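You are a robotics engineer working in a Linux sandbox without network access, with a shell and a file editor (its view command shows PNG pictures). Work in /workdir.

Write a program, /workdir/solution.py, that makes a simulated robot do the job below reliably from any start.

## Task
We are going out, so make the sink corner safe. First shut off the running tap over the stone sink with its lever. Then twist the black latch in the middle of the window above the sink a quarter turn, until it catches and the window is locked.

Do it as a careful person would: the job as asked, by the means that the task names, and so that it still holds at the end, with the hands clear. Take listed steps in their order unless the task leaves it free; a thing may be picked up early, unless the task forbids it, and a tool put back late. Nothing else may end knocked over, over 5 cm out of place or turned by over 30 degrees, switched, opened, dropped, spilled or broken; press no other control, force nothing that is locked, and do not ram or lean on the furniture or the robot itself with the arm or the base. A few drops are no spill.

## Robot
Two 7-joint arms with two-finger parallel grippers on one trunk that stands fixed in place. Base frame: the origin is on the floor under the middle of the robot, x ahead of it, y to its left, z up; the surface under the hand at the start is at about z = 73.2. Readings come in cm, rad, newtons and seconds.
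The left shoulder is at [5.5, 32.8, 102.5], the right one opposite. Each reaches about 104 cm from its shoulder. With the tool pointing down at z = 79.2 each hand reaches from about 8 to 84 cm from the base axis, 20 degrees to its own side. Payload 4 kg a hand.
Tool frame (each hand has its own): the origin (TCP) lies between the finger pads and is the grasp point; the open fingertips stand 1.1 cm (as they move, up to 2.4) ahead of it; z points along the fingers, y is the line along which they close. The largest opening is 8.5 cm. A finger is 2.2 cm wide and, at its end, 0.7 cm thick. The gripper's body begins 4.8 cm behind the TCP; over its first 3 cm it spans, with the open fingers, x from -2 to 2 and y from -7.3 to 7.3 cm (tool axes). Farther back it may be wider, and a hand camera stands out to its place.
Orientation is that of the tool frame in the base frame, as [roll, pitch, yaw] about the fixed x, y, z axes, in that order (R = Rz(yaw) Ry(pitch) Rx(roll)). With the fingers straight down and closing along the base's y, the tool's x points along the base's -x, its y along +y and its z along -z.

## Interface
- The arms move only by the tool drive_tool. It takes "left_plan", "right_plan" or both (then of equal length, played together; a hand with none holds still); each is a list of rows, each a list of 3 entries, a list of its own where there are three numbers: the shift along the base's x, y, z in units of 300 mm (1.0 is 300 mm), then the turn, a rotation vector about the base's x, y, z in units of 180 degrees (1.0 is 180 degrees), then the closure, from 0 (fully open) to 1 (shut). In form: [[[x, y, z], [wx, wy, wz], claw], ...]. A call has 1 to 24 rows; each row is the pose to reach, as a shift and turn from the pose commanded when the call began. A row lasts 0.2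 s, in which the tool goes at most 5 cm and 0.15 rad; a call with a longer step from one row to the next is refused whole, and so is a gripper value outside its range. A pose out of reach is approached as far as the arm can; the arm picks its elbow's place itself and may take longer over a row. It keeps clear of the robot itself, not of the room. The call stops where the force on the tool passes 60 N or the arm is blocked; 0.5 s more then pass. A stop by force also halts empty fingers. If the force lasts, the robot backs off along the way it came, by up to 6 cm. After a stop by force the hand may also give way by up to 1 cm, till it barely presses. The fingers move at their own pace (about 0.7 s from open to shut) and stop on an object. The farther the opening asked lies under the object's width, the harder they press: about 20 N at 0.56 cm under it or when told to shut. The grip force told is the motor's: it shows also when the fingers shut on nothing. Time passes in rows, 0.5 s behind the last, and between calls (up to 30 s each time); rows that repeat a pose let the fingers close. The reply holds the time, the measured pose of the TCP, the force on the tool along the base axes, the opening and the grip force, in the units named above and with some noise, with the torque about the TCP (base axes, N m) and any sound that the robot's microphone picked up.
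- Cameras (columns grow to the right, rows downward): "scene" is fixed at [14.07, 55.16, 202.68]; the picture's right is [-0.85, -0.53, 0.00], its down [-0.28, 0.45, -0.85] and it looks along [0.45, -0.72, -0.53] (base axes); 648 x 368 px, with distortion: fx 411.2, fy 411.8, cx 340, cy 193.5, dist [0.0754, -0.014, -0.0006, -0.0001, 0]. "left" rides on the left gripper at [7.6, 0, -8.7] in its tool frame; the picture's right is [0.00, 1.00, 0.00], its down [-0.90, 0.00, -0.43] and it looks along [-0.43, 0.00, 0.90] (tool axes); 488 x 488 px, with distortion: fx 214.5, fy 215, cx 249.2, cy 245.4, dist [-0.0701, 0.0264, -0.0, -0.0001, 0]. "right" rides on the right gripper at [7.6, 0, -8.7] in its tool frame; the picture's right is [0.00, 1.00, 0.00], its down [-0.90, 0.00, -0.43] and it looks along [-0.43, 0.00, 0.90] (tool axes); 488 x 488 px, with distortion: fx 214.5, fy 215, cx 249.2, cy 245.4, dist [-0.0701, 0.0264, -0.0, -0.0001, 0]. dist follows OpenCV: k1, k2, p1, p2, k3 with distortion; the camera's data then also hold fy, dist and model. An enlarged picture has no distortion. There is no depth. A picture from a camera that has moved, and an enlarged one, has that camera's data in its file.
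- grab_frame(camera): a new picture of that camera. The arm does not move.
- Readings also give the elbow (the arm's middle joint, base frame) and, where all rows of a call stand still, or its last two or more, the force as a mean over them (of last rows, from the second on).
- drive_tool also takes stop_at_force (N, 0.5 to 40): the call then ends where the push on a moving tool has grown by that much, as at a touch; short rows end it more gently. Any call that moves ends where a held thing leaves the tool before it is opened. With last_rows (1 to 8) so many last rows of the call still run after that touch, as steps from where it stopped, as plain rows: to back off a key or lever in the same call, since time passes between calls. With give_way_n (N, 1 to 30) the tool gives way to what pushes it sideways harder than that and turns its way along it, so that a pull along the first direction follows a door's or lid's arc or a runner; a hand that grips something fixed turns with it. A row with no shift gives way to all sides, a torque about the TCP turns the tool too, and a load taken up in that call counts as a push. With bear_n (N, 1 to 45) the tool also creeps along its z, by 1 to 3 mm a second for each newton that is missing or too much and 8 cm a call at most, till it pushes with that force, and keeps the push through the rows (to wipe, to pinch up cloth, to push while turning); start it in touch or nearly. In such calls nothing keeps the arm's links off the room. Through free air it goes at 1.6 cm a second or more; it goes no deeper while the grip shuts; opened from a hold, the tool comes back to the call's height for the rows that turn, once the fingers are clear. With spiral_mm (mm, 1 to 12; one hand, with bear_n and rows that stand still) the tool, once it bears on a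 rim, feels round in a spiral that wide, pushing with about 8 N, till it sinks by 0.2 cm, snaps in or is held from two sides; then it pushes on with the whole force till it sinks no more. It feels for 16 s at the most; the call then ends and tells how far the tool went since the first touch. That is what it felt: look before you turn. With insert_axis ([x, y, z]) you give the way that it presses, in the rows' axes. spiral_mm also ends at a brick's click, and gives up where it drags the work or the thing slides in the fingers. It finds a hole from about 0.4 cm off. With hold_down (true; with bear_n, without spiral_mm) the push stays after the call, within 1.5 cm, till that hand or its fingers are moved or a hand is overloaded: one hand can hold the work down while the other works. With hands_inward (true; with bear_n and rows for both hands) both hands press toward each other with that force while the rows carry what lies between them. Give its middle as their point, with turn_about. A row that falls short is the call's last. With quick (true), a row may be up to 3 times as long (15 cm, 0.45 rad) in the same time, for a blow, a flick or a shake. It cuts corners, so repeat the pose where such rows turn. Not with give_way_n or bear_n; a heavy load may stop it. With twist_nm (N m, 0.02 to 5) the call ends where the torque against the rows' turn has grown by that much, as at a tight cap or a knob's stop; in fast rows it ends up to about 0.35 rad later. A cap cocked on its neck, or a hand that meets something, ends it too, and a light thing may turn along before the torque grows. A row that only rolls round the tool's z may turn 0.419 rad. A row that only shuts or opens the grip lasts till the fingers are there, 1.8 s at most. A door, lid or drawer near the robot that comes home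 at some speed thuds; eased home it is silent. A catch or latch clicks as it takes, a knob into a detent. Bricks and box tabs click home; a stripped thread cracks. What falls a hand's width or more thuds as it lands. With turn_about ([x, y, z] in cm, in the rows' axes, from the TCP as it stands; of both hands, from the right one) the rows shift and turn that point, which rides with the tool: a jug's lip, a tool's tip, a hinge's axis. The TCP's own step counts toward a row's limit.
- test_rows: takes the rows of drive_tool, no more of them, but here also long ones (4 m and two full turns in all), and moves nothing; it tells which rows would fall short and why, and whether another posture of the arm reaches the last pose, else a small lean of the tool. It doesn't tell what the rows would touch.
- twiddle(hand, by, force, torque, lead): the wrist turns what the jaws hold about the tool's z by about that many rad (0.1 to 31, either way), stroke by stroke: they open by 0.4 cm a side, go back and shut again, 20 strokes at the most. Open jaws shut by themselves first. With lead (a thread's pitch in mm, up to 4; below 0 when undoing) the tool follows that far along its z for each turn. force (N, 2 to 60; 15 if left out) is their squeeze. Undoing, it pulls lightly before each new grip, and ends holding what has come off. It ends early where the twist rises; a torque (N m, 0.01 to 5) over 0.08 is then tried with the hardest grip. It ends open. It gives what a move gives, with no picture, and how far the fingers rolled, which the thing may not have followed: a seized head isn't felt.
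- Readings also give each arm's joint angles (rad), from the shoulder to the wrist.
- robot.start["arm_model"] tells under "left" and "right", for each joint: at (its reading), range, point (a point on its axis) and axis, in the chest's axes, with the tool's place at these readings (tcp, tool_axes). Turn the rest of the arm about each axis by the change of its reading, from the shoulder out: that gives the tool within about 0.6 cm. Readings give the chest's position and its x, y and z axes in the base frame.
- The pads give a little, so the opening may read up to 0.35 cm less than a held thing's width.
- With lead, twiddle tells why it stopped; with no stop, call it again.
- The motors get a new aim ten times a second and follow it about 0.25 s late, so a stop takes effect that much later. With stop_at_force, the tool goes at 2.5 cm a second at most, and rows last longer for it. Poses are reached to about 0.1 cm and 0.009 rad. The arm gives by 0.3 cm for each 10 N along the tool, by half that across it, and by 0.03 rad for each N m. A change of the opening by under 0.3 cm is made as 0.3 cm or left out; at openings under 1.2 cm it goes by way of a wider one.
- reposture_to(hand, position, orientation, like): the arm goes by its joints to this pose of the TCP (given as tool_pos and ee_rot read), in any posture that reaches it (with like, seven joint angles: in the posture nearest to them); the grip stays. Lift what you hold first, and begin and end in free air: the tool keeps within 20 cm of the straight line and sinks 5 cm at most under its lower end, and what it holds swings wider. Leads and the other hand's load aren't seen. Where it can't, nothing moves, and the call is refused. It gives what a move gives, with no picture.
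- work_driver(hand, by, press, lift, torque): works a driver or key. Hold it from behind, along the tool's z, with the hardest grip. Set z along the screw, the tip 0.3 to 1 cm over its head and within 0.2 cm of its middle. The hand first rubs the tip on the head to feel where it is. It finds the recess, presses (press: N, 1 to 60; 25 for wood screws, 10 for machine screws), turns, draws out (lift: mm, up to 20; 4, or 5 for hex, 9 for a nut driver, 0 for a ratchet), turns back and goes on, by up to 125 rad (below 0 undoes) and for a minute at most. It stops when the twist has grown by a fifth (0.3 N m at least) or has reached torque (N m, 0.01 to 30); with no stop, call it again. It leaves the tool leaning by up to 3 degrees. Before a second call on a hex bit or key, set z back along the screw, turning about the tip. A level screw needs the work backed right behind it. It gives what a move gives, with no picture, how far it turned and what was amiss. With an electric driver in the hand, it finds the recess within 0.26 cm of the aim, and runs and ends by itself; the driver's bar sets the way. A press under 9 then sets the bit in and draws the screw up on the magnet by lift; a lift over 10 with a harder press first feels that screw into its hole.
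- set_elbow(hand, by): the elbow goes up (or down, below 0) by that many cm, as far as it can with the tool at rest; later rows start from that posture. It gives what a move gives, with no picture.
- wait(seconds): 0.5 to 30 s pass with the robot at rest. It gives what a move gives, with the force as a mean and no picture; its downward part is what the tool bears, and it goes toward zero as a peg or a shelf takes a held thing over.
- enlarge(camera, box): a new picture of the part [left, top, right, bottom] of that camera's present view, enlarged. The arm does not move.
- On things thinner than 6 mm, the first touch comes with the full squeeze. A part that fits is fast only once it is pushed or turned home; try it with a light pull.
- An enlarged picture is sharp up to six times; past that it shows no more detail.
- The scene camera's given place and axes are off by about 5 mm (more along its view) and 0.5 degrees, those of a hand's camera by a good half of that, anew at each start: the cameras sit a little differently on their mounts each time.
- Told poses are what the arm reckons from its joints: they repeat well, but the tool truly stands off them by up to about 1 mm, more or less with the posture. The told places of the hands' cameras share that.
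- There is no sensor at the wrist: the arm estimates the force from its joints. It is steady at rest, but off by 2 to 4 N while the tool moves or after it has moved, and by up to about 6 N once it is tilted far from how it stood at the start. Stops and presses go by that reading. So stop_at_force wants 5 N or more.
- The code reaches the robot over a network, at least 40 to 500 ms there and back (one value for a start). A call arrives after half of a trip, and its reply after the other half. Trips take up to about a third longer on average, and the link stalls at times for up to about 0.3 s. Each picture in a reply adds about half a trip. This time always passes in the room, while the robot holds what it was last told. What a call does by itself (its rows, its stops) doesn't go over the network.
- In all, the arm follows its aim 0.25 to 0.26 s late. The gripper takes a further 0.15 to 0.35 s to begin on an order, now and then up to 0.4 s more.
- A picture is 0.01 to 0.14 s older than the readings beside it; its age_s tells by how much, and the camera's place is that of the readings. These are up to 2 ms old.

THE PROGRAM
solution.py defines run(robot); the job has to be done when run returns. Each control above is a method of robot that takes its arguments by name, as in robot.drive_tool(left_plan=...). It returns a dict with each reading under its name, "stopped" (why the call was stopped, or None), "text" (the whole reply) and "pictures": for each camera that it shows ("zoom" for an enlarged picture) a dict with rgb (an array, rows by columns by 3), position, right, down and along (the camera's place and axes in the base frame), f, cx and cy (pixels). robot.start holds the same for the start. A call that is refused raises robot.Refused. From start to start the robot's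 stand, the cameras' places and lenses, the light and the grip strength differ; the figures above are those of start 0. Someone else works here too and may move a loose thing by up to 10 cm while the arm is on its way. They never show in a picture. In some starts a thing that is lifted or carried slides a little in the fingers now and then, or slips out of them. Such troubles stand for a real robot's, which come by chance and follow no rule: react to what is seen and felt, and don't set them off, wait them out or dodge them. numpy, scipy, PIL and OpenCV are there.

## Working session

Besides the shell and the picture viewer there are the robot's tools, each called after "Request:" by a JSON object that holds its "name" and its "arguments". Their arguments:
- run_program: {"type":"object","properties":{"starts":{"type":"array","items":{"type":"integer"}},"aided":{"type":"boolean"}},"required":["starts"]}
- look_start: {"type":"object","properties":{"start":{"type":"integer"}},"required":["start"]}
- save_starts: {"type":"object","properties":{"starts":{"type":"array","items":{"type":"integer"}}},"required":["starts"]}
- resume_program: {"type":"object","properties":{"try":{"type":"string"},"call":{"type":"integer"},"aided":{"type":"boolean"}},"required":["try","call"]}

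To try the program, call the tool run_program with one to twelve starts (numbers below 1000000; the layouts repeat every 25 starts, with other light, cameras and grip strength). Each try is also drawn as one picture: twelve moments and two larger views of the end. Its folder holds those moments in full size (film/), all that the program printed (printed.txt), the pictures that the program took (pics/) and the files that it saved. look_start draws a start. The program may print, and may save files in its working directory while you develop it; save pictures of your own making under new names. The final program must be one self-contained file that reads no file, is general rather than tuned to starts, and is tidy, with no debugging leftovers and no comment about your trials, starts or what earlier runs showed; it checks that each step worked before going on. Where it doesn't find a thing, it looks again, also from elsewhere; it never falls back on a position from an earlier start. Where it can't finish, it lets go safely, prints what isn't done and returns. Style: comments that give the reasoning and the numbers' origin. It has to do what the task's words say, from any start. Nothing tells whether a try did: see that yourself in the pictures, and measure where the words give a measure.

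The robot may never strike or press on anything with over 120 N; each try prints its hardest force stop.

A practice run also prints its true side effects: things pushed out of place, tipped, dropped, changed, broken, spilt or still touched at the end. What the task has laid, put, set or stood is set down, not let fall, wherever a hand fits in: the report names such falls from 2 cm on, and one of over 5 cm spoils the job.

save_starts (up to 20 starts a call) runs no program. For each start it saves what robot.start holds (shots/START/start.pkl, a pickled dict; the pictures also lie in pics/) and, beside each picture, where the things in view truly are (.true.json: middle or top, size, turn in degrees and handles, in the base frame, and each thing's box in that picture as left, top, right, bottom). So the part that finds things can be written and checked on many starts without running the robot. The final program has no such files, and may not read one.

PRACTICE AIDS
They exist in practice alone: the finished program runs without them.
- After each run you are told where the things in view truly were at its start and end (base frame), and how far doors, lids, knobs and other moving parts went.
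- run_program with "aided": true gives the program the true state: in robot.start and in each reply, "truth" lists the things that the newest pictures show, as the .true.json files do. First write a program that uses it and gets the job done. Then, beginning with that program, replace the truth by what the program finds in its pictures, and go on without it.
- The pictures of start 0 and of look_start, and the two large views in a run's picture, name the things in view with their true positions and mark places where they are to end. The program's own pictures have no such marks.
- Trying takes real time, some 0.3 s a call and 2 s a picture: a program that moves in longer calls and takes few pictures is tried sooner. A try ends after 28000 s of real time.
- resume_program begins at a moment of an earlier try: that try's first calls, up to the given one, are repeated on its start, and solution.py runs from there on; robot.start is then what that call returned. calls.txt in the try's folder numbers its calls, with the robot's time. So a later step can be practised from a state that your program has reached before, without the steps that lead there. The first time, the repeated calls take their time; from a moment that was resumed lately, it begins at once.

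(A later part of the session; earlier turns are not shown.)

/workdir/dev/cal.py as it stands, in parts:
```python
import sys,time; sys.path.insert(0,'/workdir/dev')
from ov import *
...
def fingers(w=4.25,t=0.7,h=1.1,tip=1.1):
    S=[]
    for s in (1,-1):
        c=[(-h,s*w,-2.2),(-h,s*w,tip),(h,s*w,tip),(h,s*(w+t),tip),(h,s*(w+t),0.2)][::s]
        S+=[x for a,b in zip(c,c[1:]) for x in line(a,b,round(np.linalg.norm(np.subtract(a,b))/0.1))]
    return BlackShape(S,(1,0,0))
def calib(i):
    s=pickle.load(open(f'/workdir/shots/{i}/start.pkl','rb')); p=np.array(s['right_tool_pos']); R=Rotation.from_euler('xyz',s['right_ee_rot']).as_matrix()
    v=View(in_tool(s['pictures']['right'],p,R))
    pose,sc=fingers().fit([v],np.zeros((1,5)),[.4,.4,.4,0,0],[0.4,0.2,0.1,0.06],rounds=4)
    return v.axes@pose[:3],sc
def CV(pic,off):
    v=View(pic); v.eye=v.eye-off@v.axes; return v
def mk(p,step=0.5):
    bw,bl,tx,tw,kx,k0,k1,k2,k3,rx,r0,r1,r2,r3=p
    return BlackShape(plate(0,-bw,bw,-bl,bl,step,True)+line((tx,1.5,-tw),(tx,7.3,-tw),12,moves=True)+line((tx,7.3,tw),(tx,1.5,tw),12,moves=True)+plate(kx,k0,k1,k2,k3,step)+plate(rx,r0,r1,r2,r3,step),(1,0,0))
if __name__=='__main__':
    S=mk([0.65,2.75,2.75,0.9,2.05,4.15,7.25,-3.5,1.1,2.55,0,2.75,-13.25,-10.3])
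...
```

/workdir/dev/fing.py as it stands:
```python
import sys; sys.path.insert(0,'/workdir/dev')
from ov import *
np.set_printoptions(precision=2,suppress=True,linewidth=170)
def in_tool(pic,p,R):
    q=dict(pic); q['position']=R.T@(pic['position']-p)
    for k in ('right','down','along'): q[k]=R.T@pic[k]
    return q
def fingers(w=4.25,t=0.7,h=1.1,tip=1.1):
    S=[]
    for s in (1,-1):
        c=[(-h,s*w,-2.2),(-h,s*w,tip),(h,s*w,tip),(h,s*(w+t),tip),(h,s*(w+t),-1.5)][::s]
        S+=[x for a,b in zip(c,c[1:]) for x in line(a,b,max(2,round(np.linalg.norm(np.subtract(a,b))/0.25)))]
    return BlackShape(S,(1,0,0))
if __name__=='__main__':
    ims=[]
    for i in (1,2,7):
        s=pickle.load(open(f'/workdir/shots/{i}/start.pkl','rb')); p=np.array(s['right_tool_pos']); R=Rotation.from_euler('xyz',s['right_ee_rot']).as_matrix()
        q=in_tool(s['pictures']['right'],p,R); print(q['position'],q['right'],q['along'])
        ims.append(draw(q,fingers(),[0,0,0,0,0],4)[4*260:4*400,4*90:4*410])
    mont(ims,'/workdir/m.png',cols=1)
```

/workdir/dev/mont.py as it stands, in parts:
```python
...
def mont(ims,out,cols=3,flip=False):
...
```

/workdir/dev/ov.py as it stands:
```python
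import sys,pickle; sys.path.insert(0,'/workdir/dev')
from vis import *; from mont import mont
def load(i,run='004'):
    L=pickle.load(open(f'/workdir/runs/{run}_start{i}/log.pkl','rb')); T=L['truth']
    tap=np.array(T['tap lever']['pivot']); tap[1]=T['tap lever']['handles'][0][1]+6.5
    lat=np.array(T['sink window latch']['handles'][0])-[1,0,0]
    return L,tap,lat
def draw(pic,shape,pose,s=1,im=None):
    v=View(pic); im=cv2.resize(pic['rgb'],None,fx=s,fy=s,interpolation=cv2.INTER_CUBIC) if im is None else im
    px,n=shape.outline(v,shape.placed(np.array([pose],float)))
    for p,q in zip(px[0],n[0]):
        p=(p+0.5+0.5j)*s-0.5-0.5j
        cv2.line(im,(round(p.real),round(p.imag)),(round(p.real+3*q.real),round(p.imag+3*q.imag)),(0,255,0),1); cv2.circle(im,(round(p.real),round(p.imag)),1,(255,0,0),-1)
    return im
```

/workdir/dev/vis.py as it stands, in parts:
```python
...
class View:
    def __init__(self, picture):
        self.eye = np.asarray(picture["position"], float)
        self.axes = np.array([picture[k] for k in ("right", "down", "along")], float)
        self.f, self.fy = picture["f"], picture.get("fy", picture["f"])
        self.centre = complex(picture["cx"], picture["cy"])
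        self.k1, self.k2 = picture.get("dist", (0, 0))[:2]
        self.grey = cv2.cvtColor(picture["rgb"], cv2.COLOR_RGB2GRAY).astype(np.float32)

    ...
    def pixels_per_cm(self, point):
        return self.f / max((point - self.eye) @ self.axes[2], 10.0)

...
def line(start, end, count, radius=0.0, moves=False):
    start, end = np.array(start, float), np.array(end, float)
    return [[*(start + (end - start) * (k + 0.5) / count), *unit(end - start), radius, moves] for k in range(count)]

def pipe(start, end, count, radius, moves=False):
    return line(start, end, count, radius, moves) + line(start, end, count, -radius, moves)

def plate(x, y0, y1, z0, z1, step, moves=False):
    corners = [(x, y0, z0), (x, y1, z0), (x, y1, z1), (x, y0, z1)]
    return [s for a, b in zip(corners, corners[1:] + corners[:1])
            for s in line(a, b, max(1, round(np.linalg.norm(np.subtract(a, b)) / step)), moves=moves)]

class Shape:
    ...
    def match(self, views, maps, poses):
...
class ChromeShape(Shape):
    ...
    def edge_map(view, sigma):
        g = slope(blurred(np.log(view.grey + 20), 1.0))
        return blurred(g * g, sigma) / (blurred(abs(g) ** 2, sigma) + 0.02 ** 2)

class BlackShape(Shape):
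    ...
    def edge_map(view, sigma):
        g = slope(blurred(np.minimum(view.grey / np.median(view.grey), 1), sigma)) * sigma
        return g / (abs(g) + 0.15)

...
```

```bash
cd /workdir; cat > dev/dims2.py <<'EOF'
import sys; sys.path.insert(0,'/workdir/dev')
from cal import *
def ascend(tot,p,steps=(0.2,0.1,0.05)):
    p=np.array(p,float); best=tot(p)
    for d in steps:
        for rep in range(2):
          for k in range(len(p)):
            for sg in (1,-1):
                while True:
                    q=p.copy(); q[k]+=sg*d; s=tot(q)
                    if s>best+1e-5: p,best=q,s
                    else: break
    return p,best
V=[]
for i in range(35):
    s=pickle.load(open(f'/workdir/shots/{i}/start.pkl','rb')); p=np.array(s['right_tool_pos']); R=Rotation.from_euler('xyz',s['right_ee_rot']).as_matrix()
    V.append(View(in_tool(s['pictures']['right'],p,R)))
M=[BlackShape.edge_map(v,1.1) for v in V]
p=np.array([4.25,0.7,1.1,1.1])
for it in range(2):
    F=fingers(*p)
    P=np.array([F.fit([v],np.zeros((1,5)),[.4,.4,.4,0,0],[0.4,0.2,0.1,0.06],rounds=4,n=200)[0] for v in V]); print(P.mean(0),P.std(0))
    Q=P-P.mean(0)
    p,b=ascend(lambda p:np.mean([fingers(*p).match([v],[m],q[None])[0] for v,m,q in zip(V,M,Q)]),p,(0.1,0.05,0.025)); print(p,b)
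F=fingers(*p)
OFF={i:V[i].axes@F.fit([V[i]],np.zeros((1,5)),[.4,.4,.4,0,0],[0.4,0.2,0.1,0.06],rounds=4)[0][:3] for i in range(35)}
print(np.mean(list(OFF.values()),0))
pickle.dump(OFF,open('/workdir/dev/off.pkl','wb'))
D={i:load(i) for i in range(1,13)}
def mk2(p):
    bx,bw,bl,tx,tw,kx,k0,k1,k2,k3,rx,r0,r1,r2,r3=p; step=0.5
    return BlackShape(plate(bx,-bw,bw,-bl,bl,step,True)+line((tx,1.5,-tw),(tx,7.3,-tw),12,moves=True)+line((tx,7.3,tw),(tx,1.5,tw),12,moves=True)+plate(kx,k0,k1,k2,k3,step)+plate(rx,r0,r1,r2,r3,step),(1,0,0))
def prep(names,cls,which):
    out=[]
    for i,(L,tap,lat) in D.items():
        o=lat+[1,0,0] if which=='lat' else tap
        for k,a in names:
            v=CV(L[k],OFF[i]); out.append((v,cls.edge_map(v,0.12*v.pixels_per_cm(o)),np.array([[*o,0,a]])))
    return out
X=prep([('Iz',90),('Kz',90),('I2z',90),('Jz',90),('Oz',0),('J2z',0)],BlackShape,'lat')
def tot(p,mk): 
    S=mk(p); return np.mean([S.match([v],[m],q)[0] for v,m,q in X])
print(*ascend(lambda p:tot(p,mk2),[-0.6,0.75,2.9,2.1,0.9,1.2,4.2,7.3,-3.5,1.1,1.8,0,2.8,-13.3,-10.3]))
def mk3(p):
    ly,lr,br,hr,rr=p
    return ChromeShape(pipe((0,ly,2.2),(0,ly,10.2),16,lr,True)+pipe((0,0,-3.6),(0,0,2.6),8,br)+pipe((0,-2.6,0),(0,-7.3,0),8,hr)+pipe((0,0,4.4),(0,0,13),8,rr),(0,-1,0))
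X=prep([('Cz',20),('Dz',20),('C2z',0),('D2z',0)],ChromeShape,'tap')
print(*ascend(lambda p:tot(p,mk3),[-6.5,0.55,2.2,1.75,1.15]))
ims=[]
for i in (1,7):
    L,tap,lat=D[i]
    for k,S,q in [('Cz',MIXER,[*tap,0,20]),('Dz',MIXER,[*tap,0,20]),('Sz',TAP,[*tap,0,20])]:
        pic=dict(L[k]); pic['position']=CV(L[k],OFF[i]).eye; ims.append(draw(pic,S,q))
mont(ims,'/workdir/m.png',flip=True)
EOF
time python dev/dims2.py
```

```text
[ 0.07 -0.03 -0.35  0.    0.  ] [0.21 0.17 0.28 0.   0.  ]
[4.27 0.78 0.97 0.9 ] 0.5073583632243996
[-0.01 -0.02  0.01  0.    0.  ] [0.21 0.18 0.28 0.   0.  ]
[4.27 0.78 0.97 0.9 ] 0.5086411981280211
[-0.03  0.    0.01]
[ -0.45   0.65   2.9    1.65   1.05   1.45   4.25   7.45  -3.55   1.15   1.75   0.1    2.85 -13.2  -10.3 ] 0.36385740907566333
[-6.25  0.35  2.05  1.7   0.95] 0.5979667829293643
real	0m21.175s
user	0m20.117s
sys	0m1.212s
```

View /workdir/m.png

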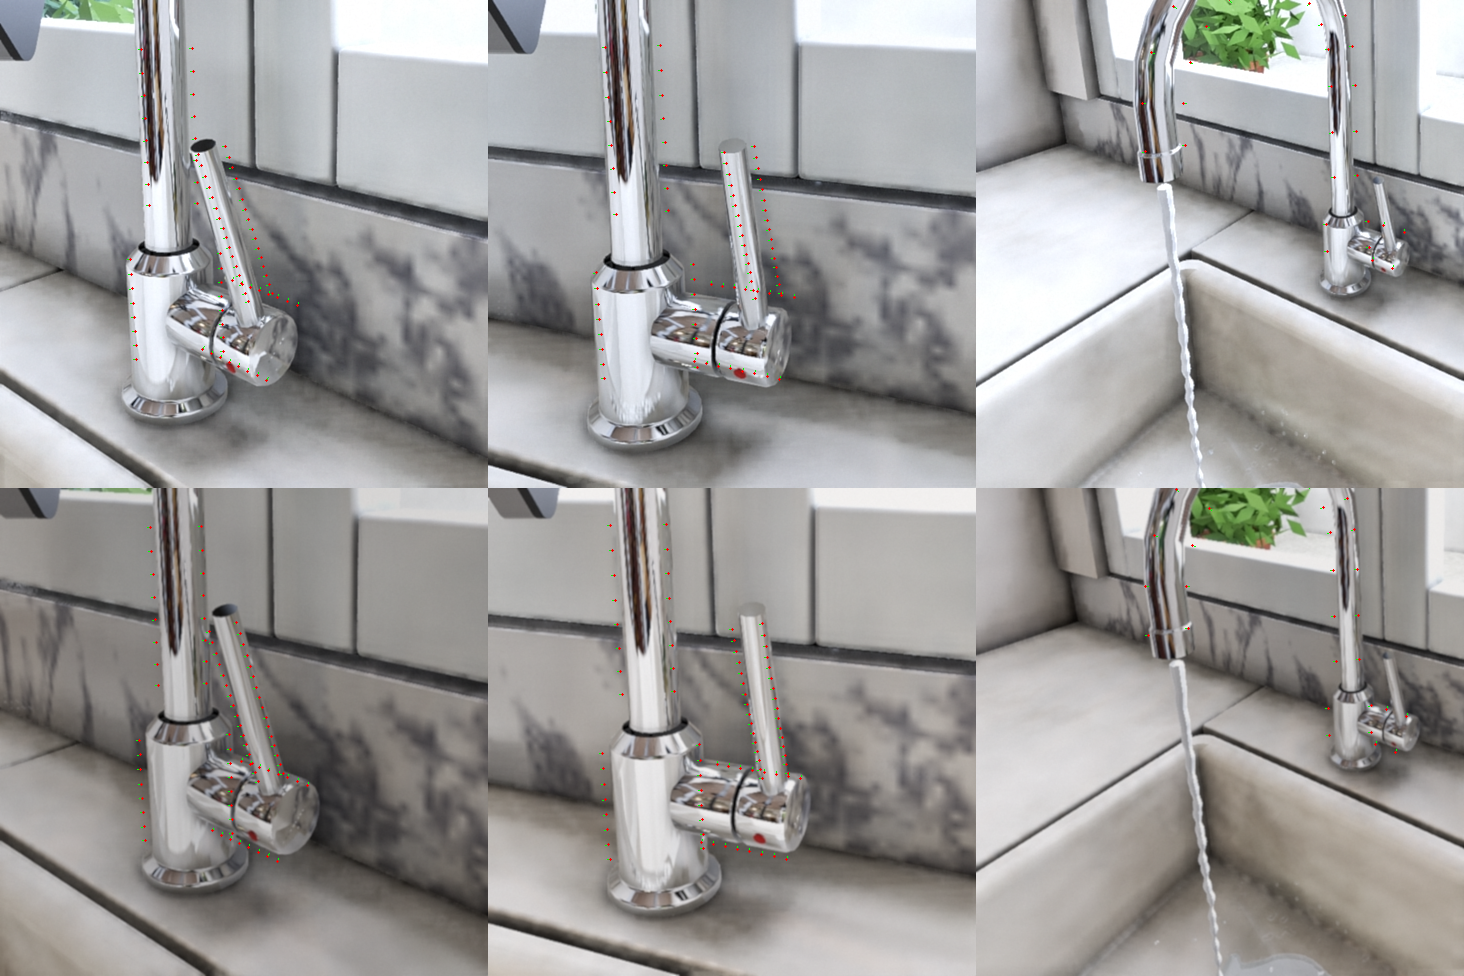

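```bash
cd /workdir; cat > dev/coarse.py <<'EOF'
import sys; sys.path.insert(0,'/workdir/dev')
from cal import *
OFF=pickle.load(open('/workdir/dev/off.pkl','rb'))
def grid(*axes): return np.stack(np.meshgrid(*axes,indexing='ij'),-1).reshape(-1,len(axes)).astype(float)
def latch(step):
    return BlackShape(plate(-0.45,-.65,.65,-2.9,2.9,step,True)+line((1.9,1.5,-1),(1.9,7.3,-1),round(6/step),moves=True)+line((1.9,7.3,1),(1.9,1.5,1),round(6/step),moves=True)+plate(1.4,4.25,7.45,-3.55,1.15,step)+plate(1.75,.1,2.85,-13.2,-10.3,step),(1,0,0))
def search(S,V,G,blur,spread,blurs):
    maps=[S.edge_map(v,blur*v.pixels_per_cm(G[:,:3].mean(0))) for v in V]
    s=S.match(V,maps,G); o=np.argsort(-s)
    return G[o],s[o]
for i in range(1,13):
    L,tap,lat=load(i); lat=lat+[1,0,0]; t=time.time()
    V=[CV(L[k],OFF[i]) for k in 'AB']
    G=grid(np.arange(55,86,2),np.arange(-45,16,1.5),np.arange(80,111,2),[-10,0,10],[0])
    P,s=search(TAP,V,G,0.7,0,0); far=np.linalg.norm(P[:,:3]-tap,axis=1)>6
    p,sc=TAP.fit(V,P[:50],[1,1,1,4,0],[0.7,0.4,0.25]); 
    p2,sc2=TAP.fit(V,P[far][:50],[1,1,1,4,0],[0.7,0.4,0.25]); 
    print(i,'tap',len(G),P[0]-[*tap,0,0],s[0].round(2),s[far][0].round(2),'|',p-[*tap,0,0],round(sc,2),'|',p2[:3]-tap,round(sc2,2),round(time.time()-t,1))
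    t=time.time(); V=[CV(L[k],OFF[i]) for k in 'GH']; S=latch(1.5)
    G=grid(tap[0]+np.arange(-8,15,2),tap[1]+np.arange(-25,26,1),tap[2]+np.arange(35,95,1),[0],[90])
    P,s=search(S,V,G,0.7,0,0); far=np.linalg.norm(P[:,:3]-lat,axis=1)>6
    p,sc=S.fit(V,P[:50],[1,.6,.6,3,10],[0.7,0.4,0.25]); 
    p2,sc2=S.fit(V,P[far][:50],[1,.6,.6,3,10],[0.7,0.4,0.25]); 
    print(i,'lat',len(G),P[0]-[*lat,0,90],s[0].round(2),s[far][0].round(2),'|',p-[*lat,0,90],round(sc,2),'|',p2[:3]-lat,round(sc2,2),round(time.time()-t,1))
EOF
time python dev/coarse.py | sort -k2,2 -s
```

```text
1 lat 36720 [ 0.5  0.  -0.8  0.   0. ] 0.41 0.21 | [-0.45  0.1  -0.99 -4.77  1.32] 0.4 | [-0.35  0.04 -0.9 ] 0.4 0.5
2 lat 36720 [0.5 0.  0.2 0.  0. ] 0.39 0.22 | [-0.15  0.1  -0.22 -2.53  0.6 ] 0.42 | [-0.11  0.08 -0.23] 0.42 0.6
3 lat 36720 [0.5 0.  0.2 0.  0. ] 0.39 0.21 | [-0.21 -0.01 -0.28 -2.97  1.49] 0.41 | [-0.48  0.01 -0.31] 0.41 0.6
4 lat 36720 [0.5 0.  0.2 0.  0. ] 0.39 0.21 | [-0.2  -0.08 -0.2  -2.3   0.33] 0.39 | [-0.14 -0.08 -0.19] 0.39 0.6
5 lat 36720 [ 0.5  0.  -0.8  0.   0. ] 0.37 0.22 | [ 0.03 -0.13 -0.33 -2.83  0.54] 0.39 | [ 0.03 -0.11 -0.31] 0.39 0.5
6 lat 36720 [ 0.5  0.  -0.8  0.   0. ] 0.4 0.22 | [-0.28 -0.1  -0.62 -4.18 -0.62] 0.41 | [-0.4  -0.12 -0.67] 0.4 0.5
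7 lat 36720 [0.5 0.  0.2 0.  0. ] 0.38 0.21 | [-0.16 -0.31 -0.03 -3.84  1.17] 0.38 | [ 0.01 -0.18  0.05] 0.38 0.6
8 lat 36720 [0.5 0.  0.2 0.  0. ] 0.39 0.22 | [-0.32  0.02 -0.25 -3.45 -0.35] 0.38 | [-0.19  0.02 -0.21] 0.38 0.6
9 lat 36720 [0.5 0.  0.2 0.  0. ] 0.38 0.22 | [ 0.02  0.02 -0.28 -2.66  0.51] 0.4 | [-0.04  0.01 -0.29] 0.4 0.6
10 lat 36720 [ 0.5  0.  -0.8  0.   0. ] 0.39 0.22 | [ 0.05  0.11 -0.3  -3.96  0.38] 0.39 | [ 0.15  0.12 -0.28] 0.39 0.6
11 lat 36720 [0.5 0.  0.2 0.  0. ] 0.39 0.21 | [-0.32  0.23 -0.12 -2.88  0.36] 0.39 | [ 0.01  0.22 -0.13] 0.38 0.6
12 lat 36720 [ 0.5  0.  -0.8  0.   0. ] 0.39 0.21 | [-0.22 -0.01 -0.48 -3.42  1.24] 0.39 | [-0.15  0.   -0.46] 0.39 0.6
1 tap 31488 [1.  0.5 0.8 0.  0. ] 0.56 0.54 | [-0.32  0.36  1.    1.47  0.  ] 0.63 | [20.92  0.33 -7.71] 0.61 0.5
2 tap 31488 [-1.   0.   0.8  0.   0. ] 0.48 0.47 | [-0.03  0.34  1.54  0.53  0.  ] 0.57 | [22.04  3.44 -7.69] 0.6 0.5
3 tap 31488 [19.   2.5 -3.2 10.   0. ] 0.47 0.47 | [-0.2  -0.08  1.79  0.22  0.  ] 0.55 | [22.81  5.52 -5.93] 0.5 0.5
4 tap 31488 [1.  0.5 0.8 0.  0. ] 0.57 0.52 | [-0.17  0.35  1.92  1.18  0.  ] 0.64 | [21.56  0.43 -6.73] 0.61 0.5
5 tap 31488 [-1.   0.   0.8  0.   0. ] 0.48 0.47 | [-0.12 -0.12  1.57 -0.15  0.  ] 0.61 | [1.9  1.06 2.13] 0.6 0.5
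6 tap 31488 [19.   2.5 -3.2 10.   0. ] 0.5 0.5 | [22.92  4.23 -5.06 12.67  0.  ] 0.45 | [23.03  4.3  -5.08] 0.45 0.5
7 tap 31488 [1.  0.5 0.8 0.  0. ] 0.55 0.53 | [-0.03 -0.27  1.74 -0.34  0.  ] 0.66 | [20.19 -1.38 -4.88] 0.59 0.5
8 tap 31488 [-1.   0.   0.8  0.   0. ] 0.47 0.44 | [ 1.69  2.01 -0.23  5.07  0.  ] 0.57 | [ 7.67  5.62 -5.61] 0.56 0.5
9 tap 31488 [19.   2.5 -3.2 10.   0. ] 0.48 0.48 | [20.63  3.73 -3.06 12.02  0.  ] 0.43 | [20.63  3.73 -3.07] 0.43 0.5
10 tap 31488 [1.  0.5 0.8 0.  0. ] 0.55 0.52 | [-0.33  0.09  1.76  0.44  0.  ] 0.62 | [17.39 -0.76 -8.09] 0.61 0.5
11 tap 31488 [1.  1.5 0.8 0.  0. ] 0.49 0.45 | [-0.32  0.44  1.75  0.39  0.  ] 0.59 | [2.06 1.3  2.56] 0.57 0.5
12 tap 31488 [19.   2.5 -3.2 10.   0. ] 0.46 0.46 | [-0.28 -0.16  1.87 -0.09  0.  ] 0.54 | [19.    4.63 -4.3 ] 0.44 0.5
real	0m13.473s
user	0m13.388s
sys	0m0.256s
```

```bash
cd /workdir; cat > dev/tapc.py <<'EOF'
import sys; sys.path.insert(0,'/workdir/dev')
from cal import *
OFF=pickle.load(open('/workdir/dev/off.pkl','rb'))
def grid(*axes): return np.stack(np.meshgrid(*axes,indexing='ij'),-1).reshape(-1,len(axes)).astype(float)
def ascend(tot,p,steps=(0.2,0.1,0.05)):
    p=np.array(p,float); best=tot(p)
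    for d in steps:
        for rep in range(2):
          for k in range(len(p)):
            for sg in (1,-1):
                while True:
                    q=p.copy(); q[k]+=sg*d; s=tot(q)
                    if s>best+1e-5: p,best=q,s
                    else: break
    return p,best
def bow2(n,R,zc,r):
    a = np.linspace(0, np.pi, n + 1)
    c = np.c_[-R + R * np.cos(a), 0 * a, zc + R * np.sin(a)]
    return [s for p, q in zip(c, c[1:]) for s in pipe(p, q, 1, r)]
D={i:load(i) for i in range(1,13)}
if __name__=='__main__':
    X=[]
    for i,(L,tap,lat) in D.items():
        for k in ('A','S','B'):
            v=CV(L[k],OFF[i]); X.append((v,ChromeShape.edge_map(v,1.0),np.array([[*tap,0,20]])))
    def tot(p):
        S=ChromeShape(bow2(20,*p),(0,-1,0)); return np.mean([S.match([v],[m],q)[0] for v,m,q in X])
    p,b=ascend(tot,[9.5,19.5,1.0],(0.4,0.2,0.1)); print(p,b)
    S=ChromeShape(bow2(20,*p)+pipe((-19,0,15.3),(-19,0,-5),10,0.3),(0,-1,0))
    ims=[]
    for i in (4,6):
        L,tap,lat=D[i]
        for k in ('A','B'):
            pic=dict(L[k]); pic['position']=CV(L[k],OFF[i]).eye; ims.append(draw(pic,S,[*tap,0,20],2)[:620,200:])
    mont(ims,'/workdir/m.png',cols=2,flip=True)
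EOF
python dev/tapc.py
```

```text
[ 9.9 19.2  0.6] 0.6115611475534801
```

View /workdir/m.png

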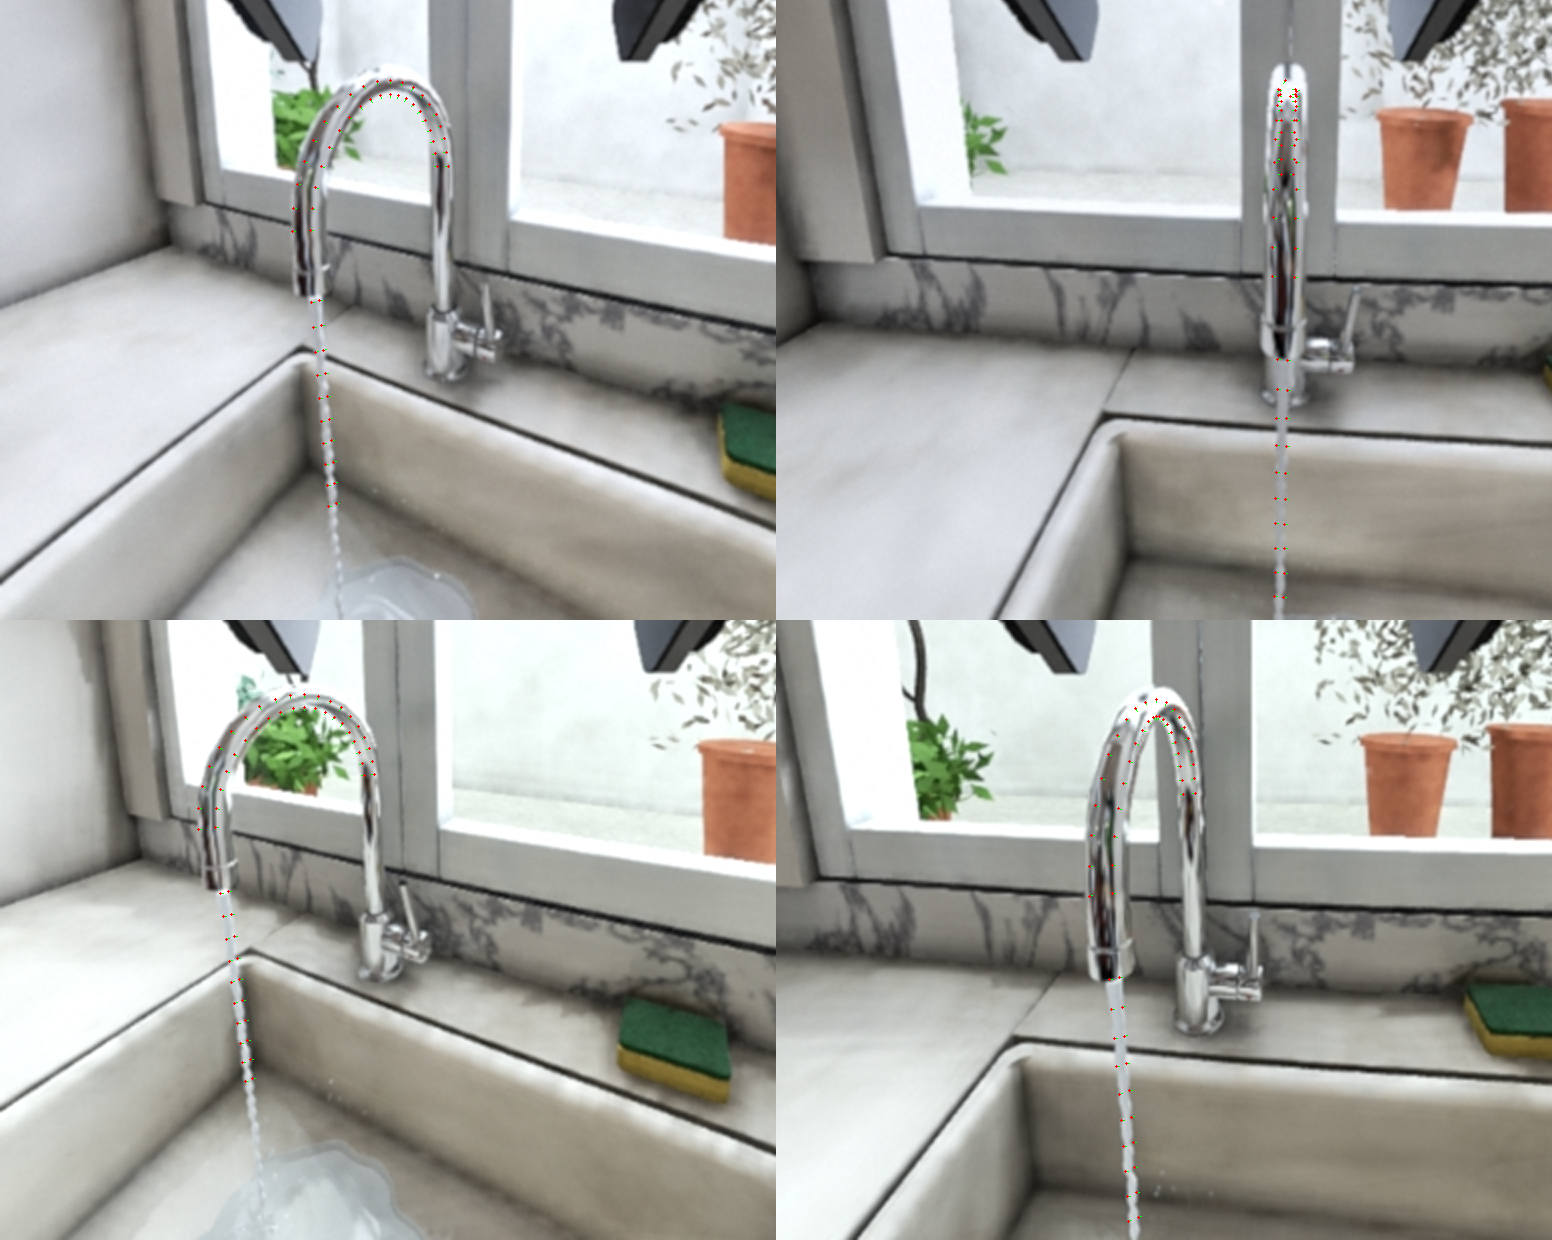

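```bash
cd /workdir && ls && ls dev runs && cat dev/vis.py
```

```text
dev
m.png
m2.png
pics
runs
shots
solution.py
start0
dev:
cal.py
coarse.py
collect_aided.py
dims.py
dims2.py
fing.py
geo.py
kin.py
mont.py
off.pkl
ov.py
tapc.py
vis.py

runs:
002_start0
003_start0
004_start1
004_start10
004_start11
004_start12
004_start2
004_start3
004_start4
004_start5
004_start6
004_start7
004_start8
004_start9
import cv2
import numpy as np
from scipy.spatial.transform import Rotation

def unit(v):
    return v / np.linalg.norm(v, axis=-1, keepdims=True)

class View:
    def __init__(self, picture):
        self.eye = np.asarray(picture["position"], float)
        self.axes = np.array([picture[k] for k in ("right", "down", "along")], float)
        self.f, self.fy = picture["f"], picture.get("fy", picture["f"])
        self.centre = complex(picture["cx"], picture["cy"])
        self.k1, self.k2 = picture.get("dist", (0, 0))[:2]
        self.grey = cv2.cvtColor(picture["rgb"], cv2.COLOR_RGB2GRAY).astype(np.float32)

    def project(self, points):
        p = (points - self.eye) @ self.axes.T
        depth = np.maximum(p[..., 2], 1.0)
        x, y = p[..., 0] / depth, p[..., 1] / depth
        r2 = x * x + y * y
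        return self.centre + (self.f * x + 1j * self.fy * y) * (1 + r2 * (self.k1 + self.k2 * r2))

    def pixels_per_cm(self, point):
        return self.f / max((point - self.eye) @ self.axes[2], 10.0)

def blurred(image, sigma):
    if np.iscomplexobj(image):
        return blurred(image.real.copy(), sigma) + 1j * blurred(image.imag.copy(), sigma)
    return cv2.GaussianBlur(image, (0, 0), sigma)

def slope(image):
    down, right = np.gradient(image)
    return right + 1j * down

def sample(image, pixels):
    u, v = np.rint(pixels.real).astype(int), np.rint(pixels.imag).astype(int)
    inside = (u >= 0) & (v >= 0) & (u < image.shape[1]) & (v < image.shape[0])
    return image[v * inside, u * inside] * inside

def line(start, end, count, radius=0.0, moves=False):
    start, end = np.array(start, float), np.array(end, float)
    return [[*(start + (end - start) * (k + 0.5) / count), *unit(end - start), radius, moves] for k in range(count)]

def pipe(start, end, count, radius, moves=False):
    return line(start, end, count, radius, moves) + line(start, end, count, -radius, moves)

def plate(x, y0, y1, z0, z1, step, moves=False):
    corners = [(x, y0, z0), (x, y1, z0), (x, y1, z1), (x, y0, z1)]
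    return [s for a, b in zip(corners, corners[1:] + corners[:1])
            for s in line(a, b, max(1, round(np.linalg.norm(np.subtract(a, b)) / step)), moves=moves)]

class Shape:
    def __init__(self, samples, axis):
        s = np.array(samples, float)
        self.points, self.tangents, self.radii, self.moves = s[:, :3], s[:, 3:6], s[:, 6:7], s[:, 7:] > 0
        self.axis = np.array(axis, float)

    def placed(self, poses):
        yaw = Rotation.from_euler("z", poses[:, 3:4], degrees=True)
        turned = yaw * Rotation.from_rotvec(poses[:, 4:5] * self.axis, degrees=True)
        fixed, moving = yaw.as_matrix().transpose(0, 2, 1), turned.as_matrix().transpose(0, 2, 1)
        points, tangents = (np.where(self.moves, v @ moving, v @ fixed) for v in (self.points, self.tangents))
        return points + poses[:, None, :3], tangents

    def outline(self, view, placed):
        points, tangents = placed
        points = points + self.radii * unit(np.cross(tangents, points - view.eye))
        pixels = view.project(points)
        way = view.project(points + 0.1 * tangents) - pixels
        return pixels, -1j * way / (abs(way) + 1e-9)

    def match(self, views, maps, poses):
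        total = []
        for batch in np.array_split(poses, 1 + len(poses) // 2000):
            placed = self.placed(batch)
            per_view = []
            for view, edges in zip(views, maps):
                pixels, normals = self.outline(view, placed)
                per_view.append((sample(edges, pixels) * normals.conj() ** self.power).real.mean(axis=1))
            total.append(np.mean(per_view, axis=0))
        return np.concatenate(total)

    def fit(self, views, poses, spread, blurs, rounds=5, n=400, keep=20):
        rng = np.random.default_rng(0)
        spread = np.array(spread, float)
        for blur in blurs:
            maps = [self.edge_map(v, blur * v.pixels_per_cm(poses[:, :3].mean(axis=0))) for v in views]
            for _ in range(rounds):
                scores = self.match(views, maps, poses)
                best = poses[np.argsort(-scores)[:keep]]
                poses = np.vstack([best, best[rng.integers(len(best), size=n)] + spread * rng.normal(size=(n, 5))])
                spread *= 0.8
        return best[0], scores.max()

class ChromeShape(Shape):
    power = 2
    @staticmethod
    def edge_map(view, sigma):
        g = slope(blurred(np.log(view.grey + 20), 1.0))
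        return blurred(g * g, sigma) / (blurred(abs(g) ** 2, sigma) + 0.02 ** 2)

class BlackShape(Shape):
    power = 1
    @staticmethod
    def edge_map(view, sigma):
        g = slope(blurred(np.minimum(view.grey / np.median(view.grey), 1), sigma)) * sigma
        return g / (abs(g) + 0.15)

def lever(n): return pipe((0, -6.5, 2.2), (0, -6.5, 10.2), n, 0.55, moves=True)
def body(n): return pipe((0, 0, -3.6), (0, 0, 2.6), n, 2.2) + pipe((0, -2.6, 0), (0, -7.3, 0), n, 1.75)
def bow(n):
    a = np.linspace(0, np.pi, n + 1)
    c = np.c_[-9.5 + 9.5 * np.cos(a), 0 * a, 18.3 + 9.5 * np.sin(a)]
    return [s for p, q in zip(c, c[1:]) for s in pipe(p, q, 1, 1.15)]
TAP = ChromeShape(bow(10) + pipe((0, 0, 4), (0, 0, 18.3), 3, 1.15) + pipe((-19, 0, 15.3), (-19, 0, 18.3), 1, 1.15) + body(2), (0, -1, 0))
MIXER = ChromeShape(lever(16) + body(8) + pipe((0, 0, 4.4), (0, 0, 13), 8, 1.15), (0, -1, 0))
def latch(step):
    return BlackShape(plate(0, -0.8, 0.8, -3.2, 3.2, step, True) + line((2.9,1.5,-0.95),(2.9,7.5,-0.95),round(6/step),moves=True)+ line((2.9,7.5,0.95),(2.9,1.5,0.95),round(6/step),moves=True)
      + plate(1.6, 4.2, 7.5, -3.6, 0.8, step) + plate(2.2, 0.1, 2.9, -13.4, -10.4, step), (1, 0, 0))
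LATCH=latch(1.5); LATCHF=latch(0.5)
```

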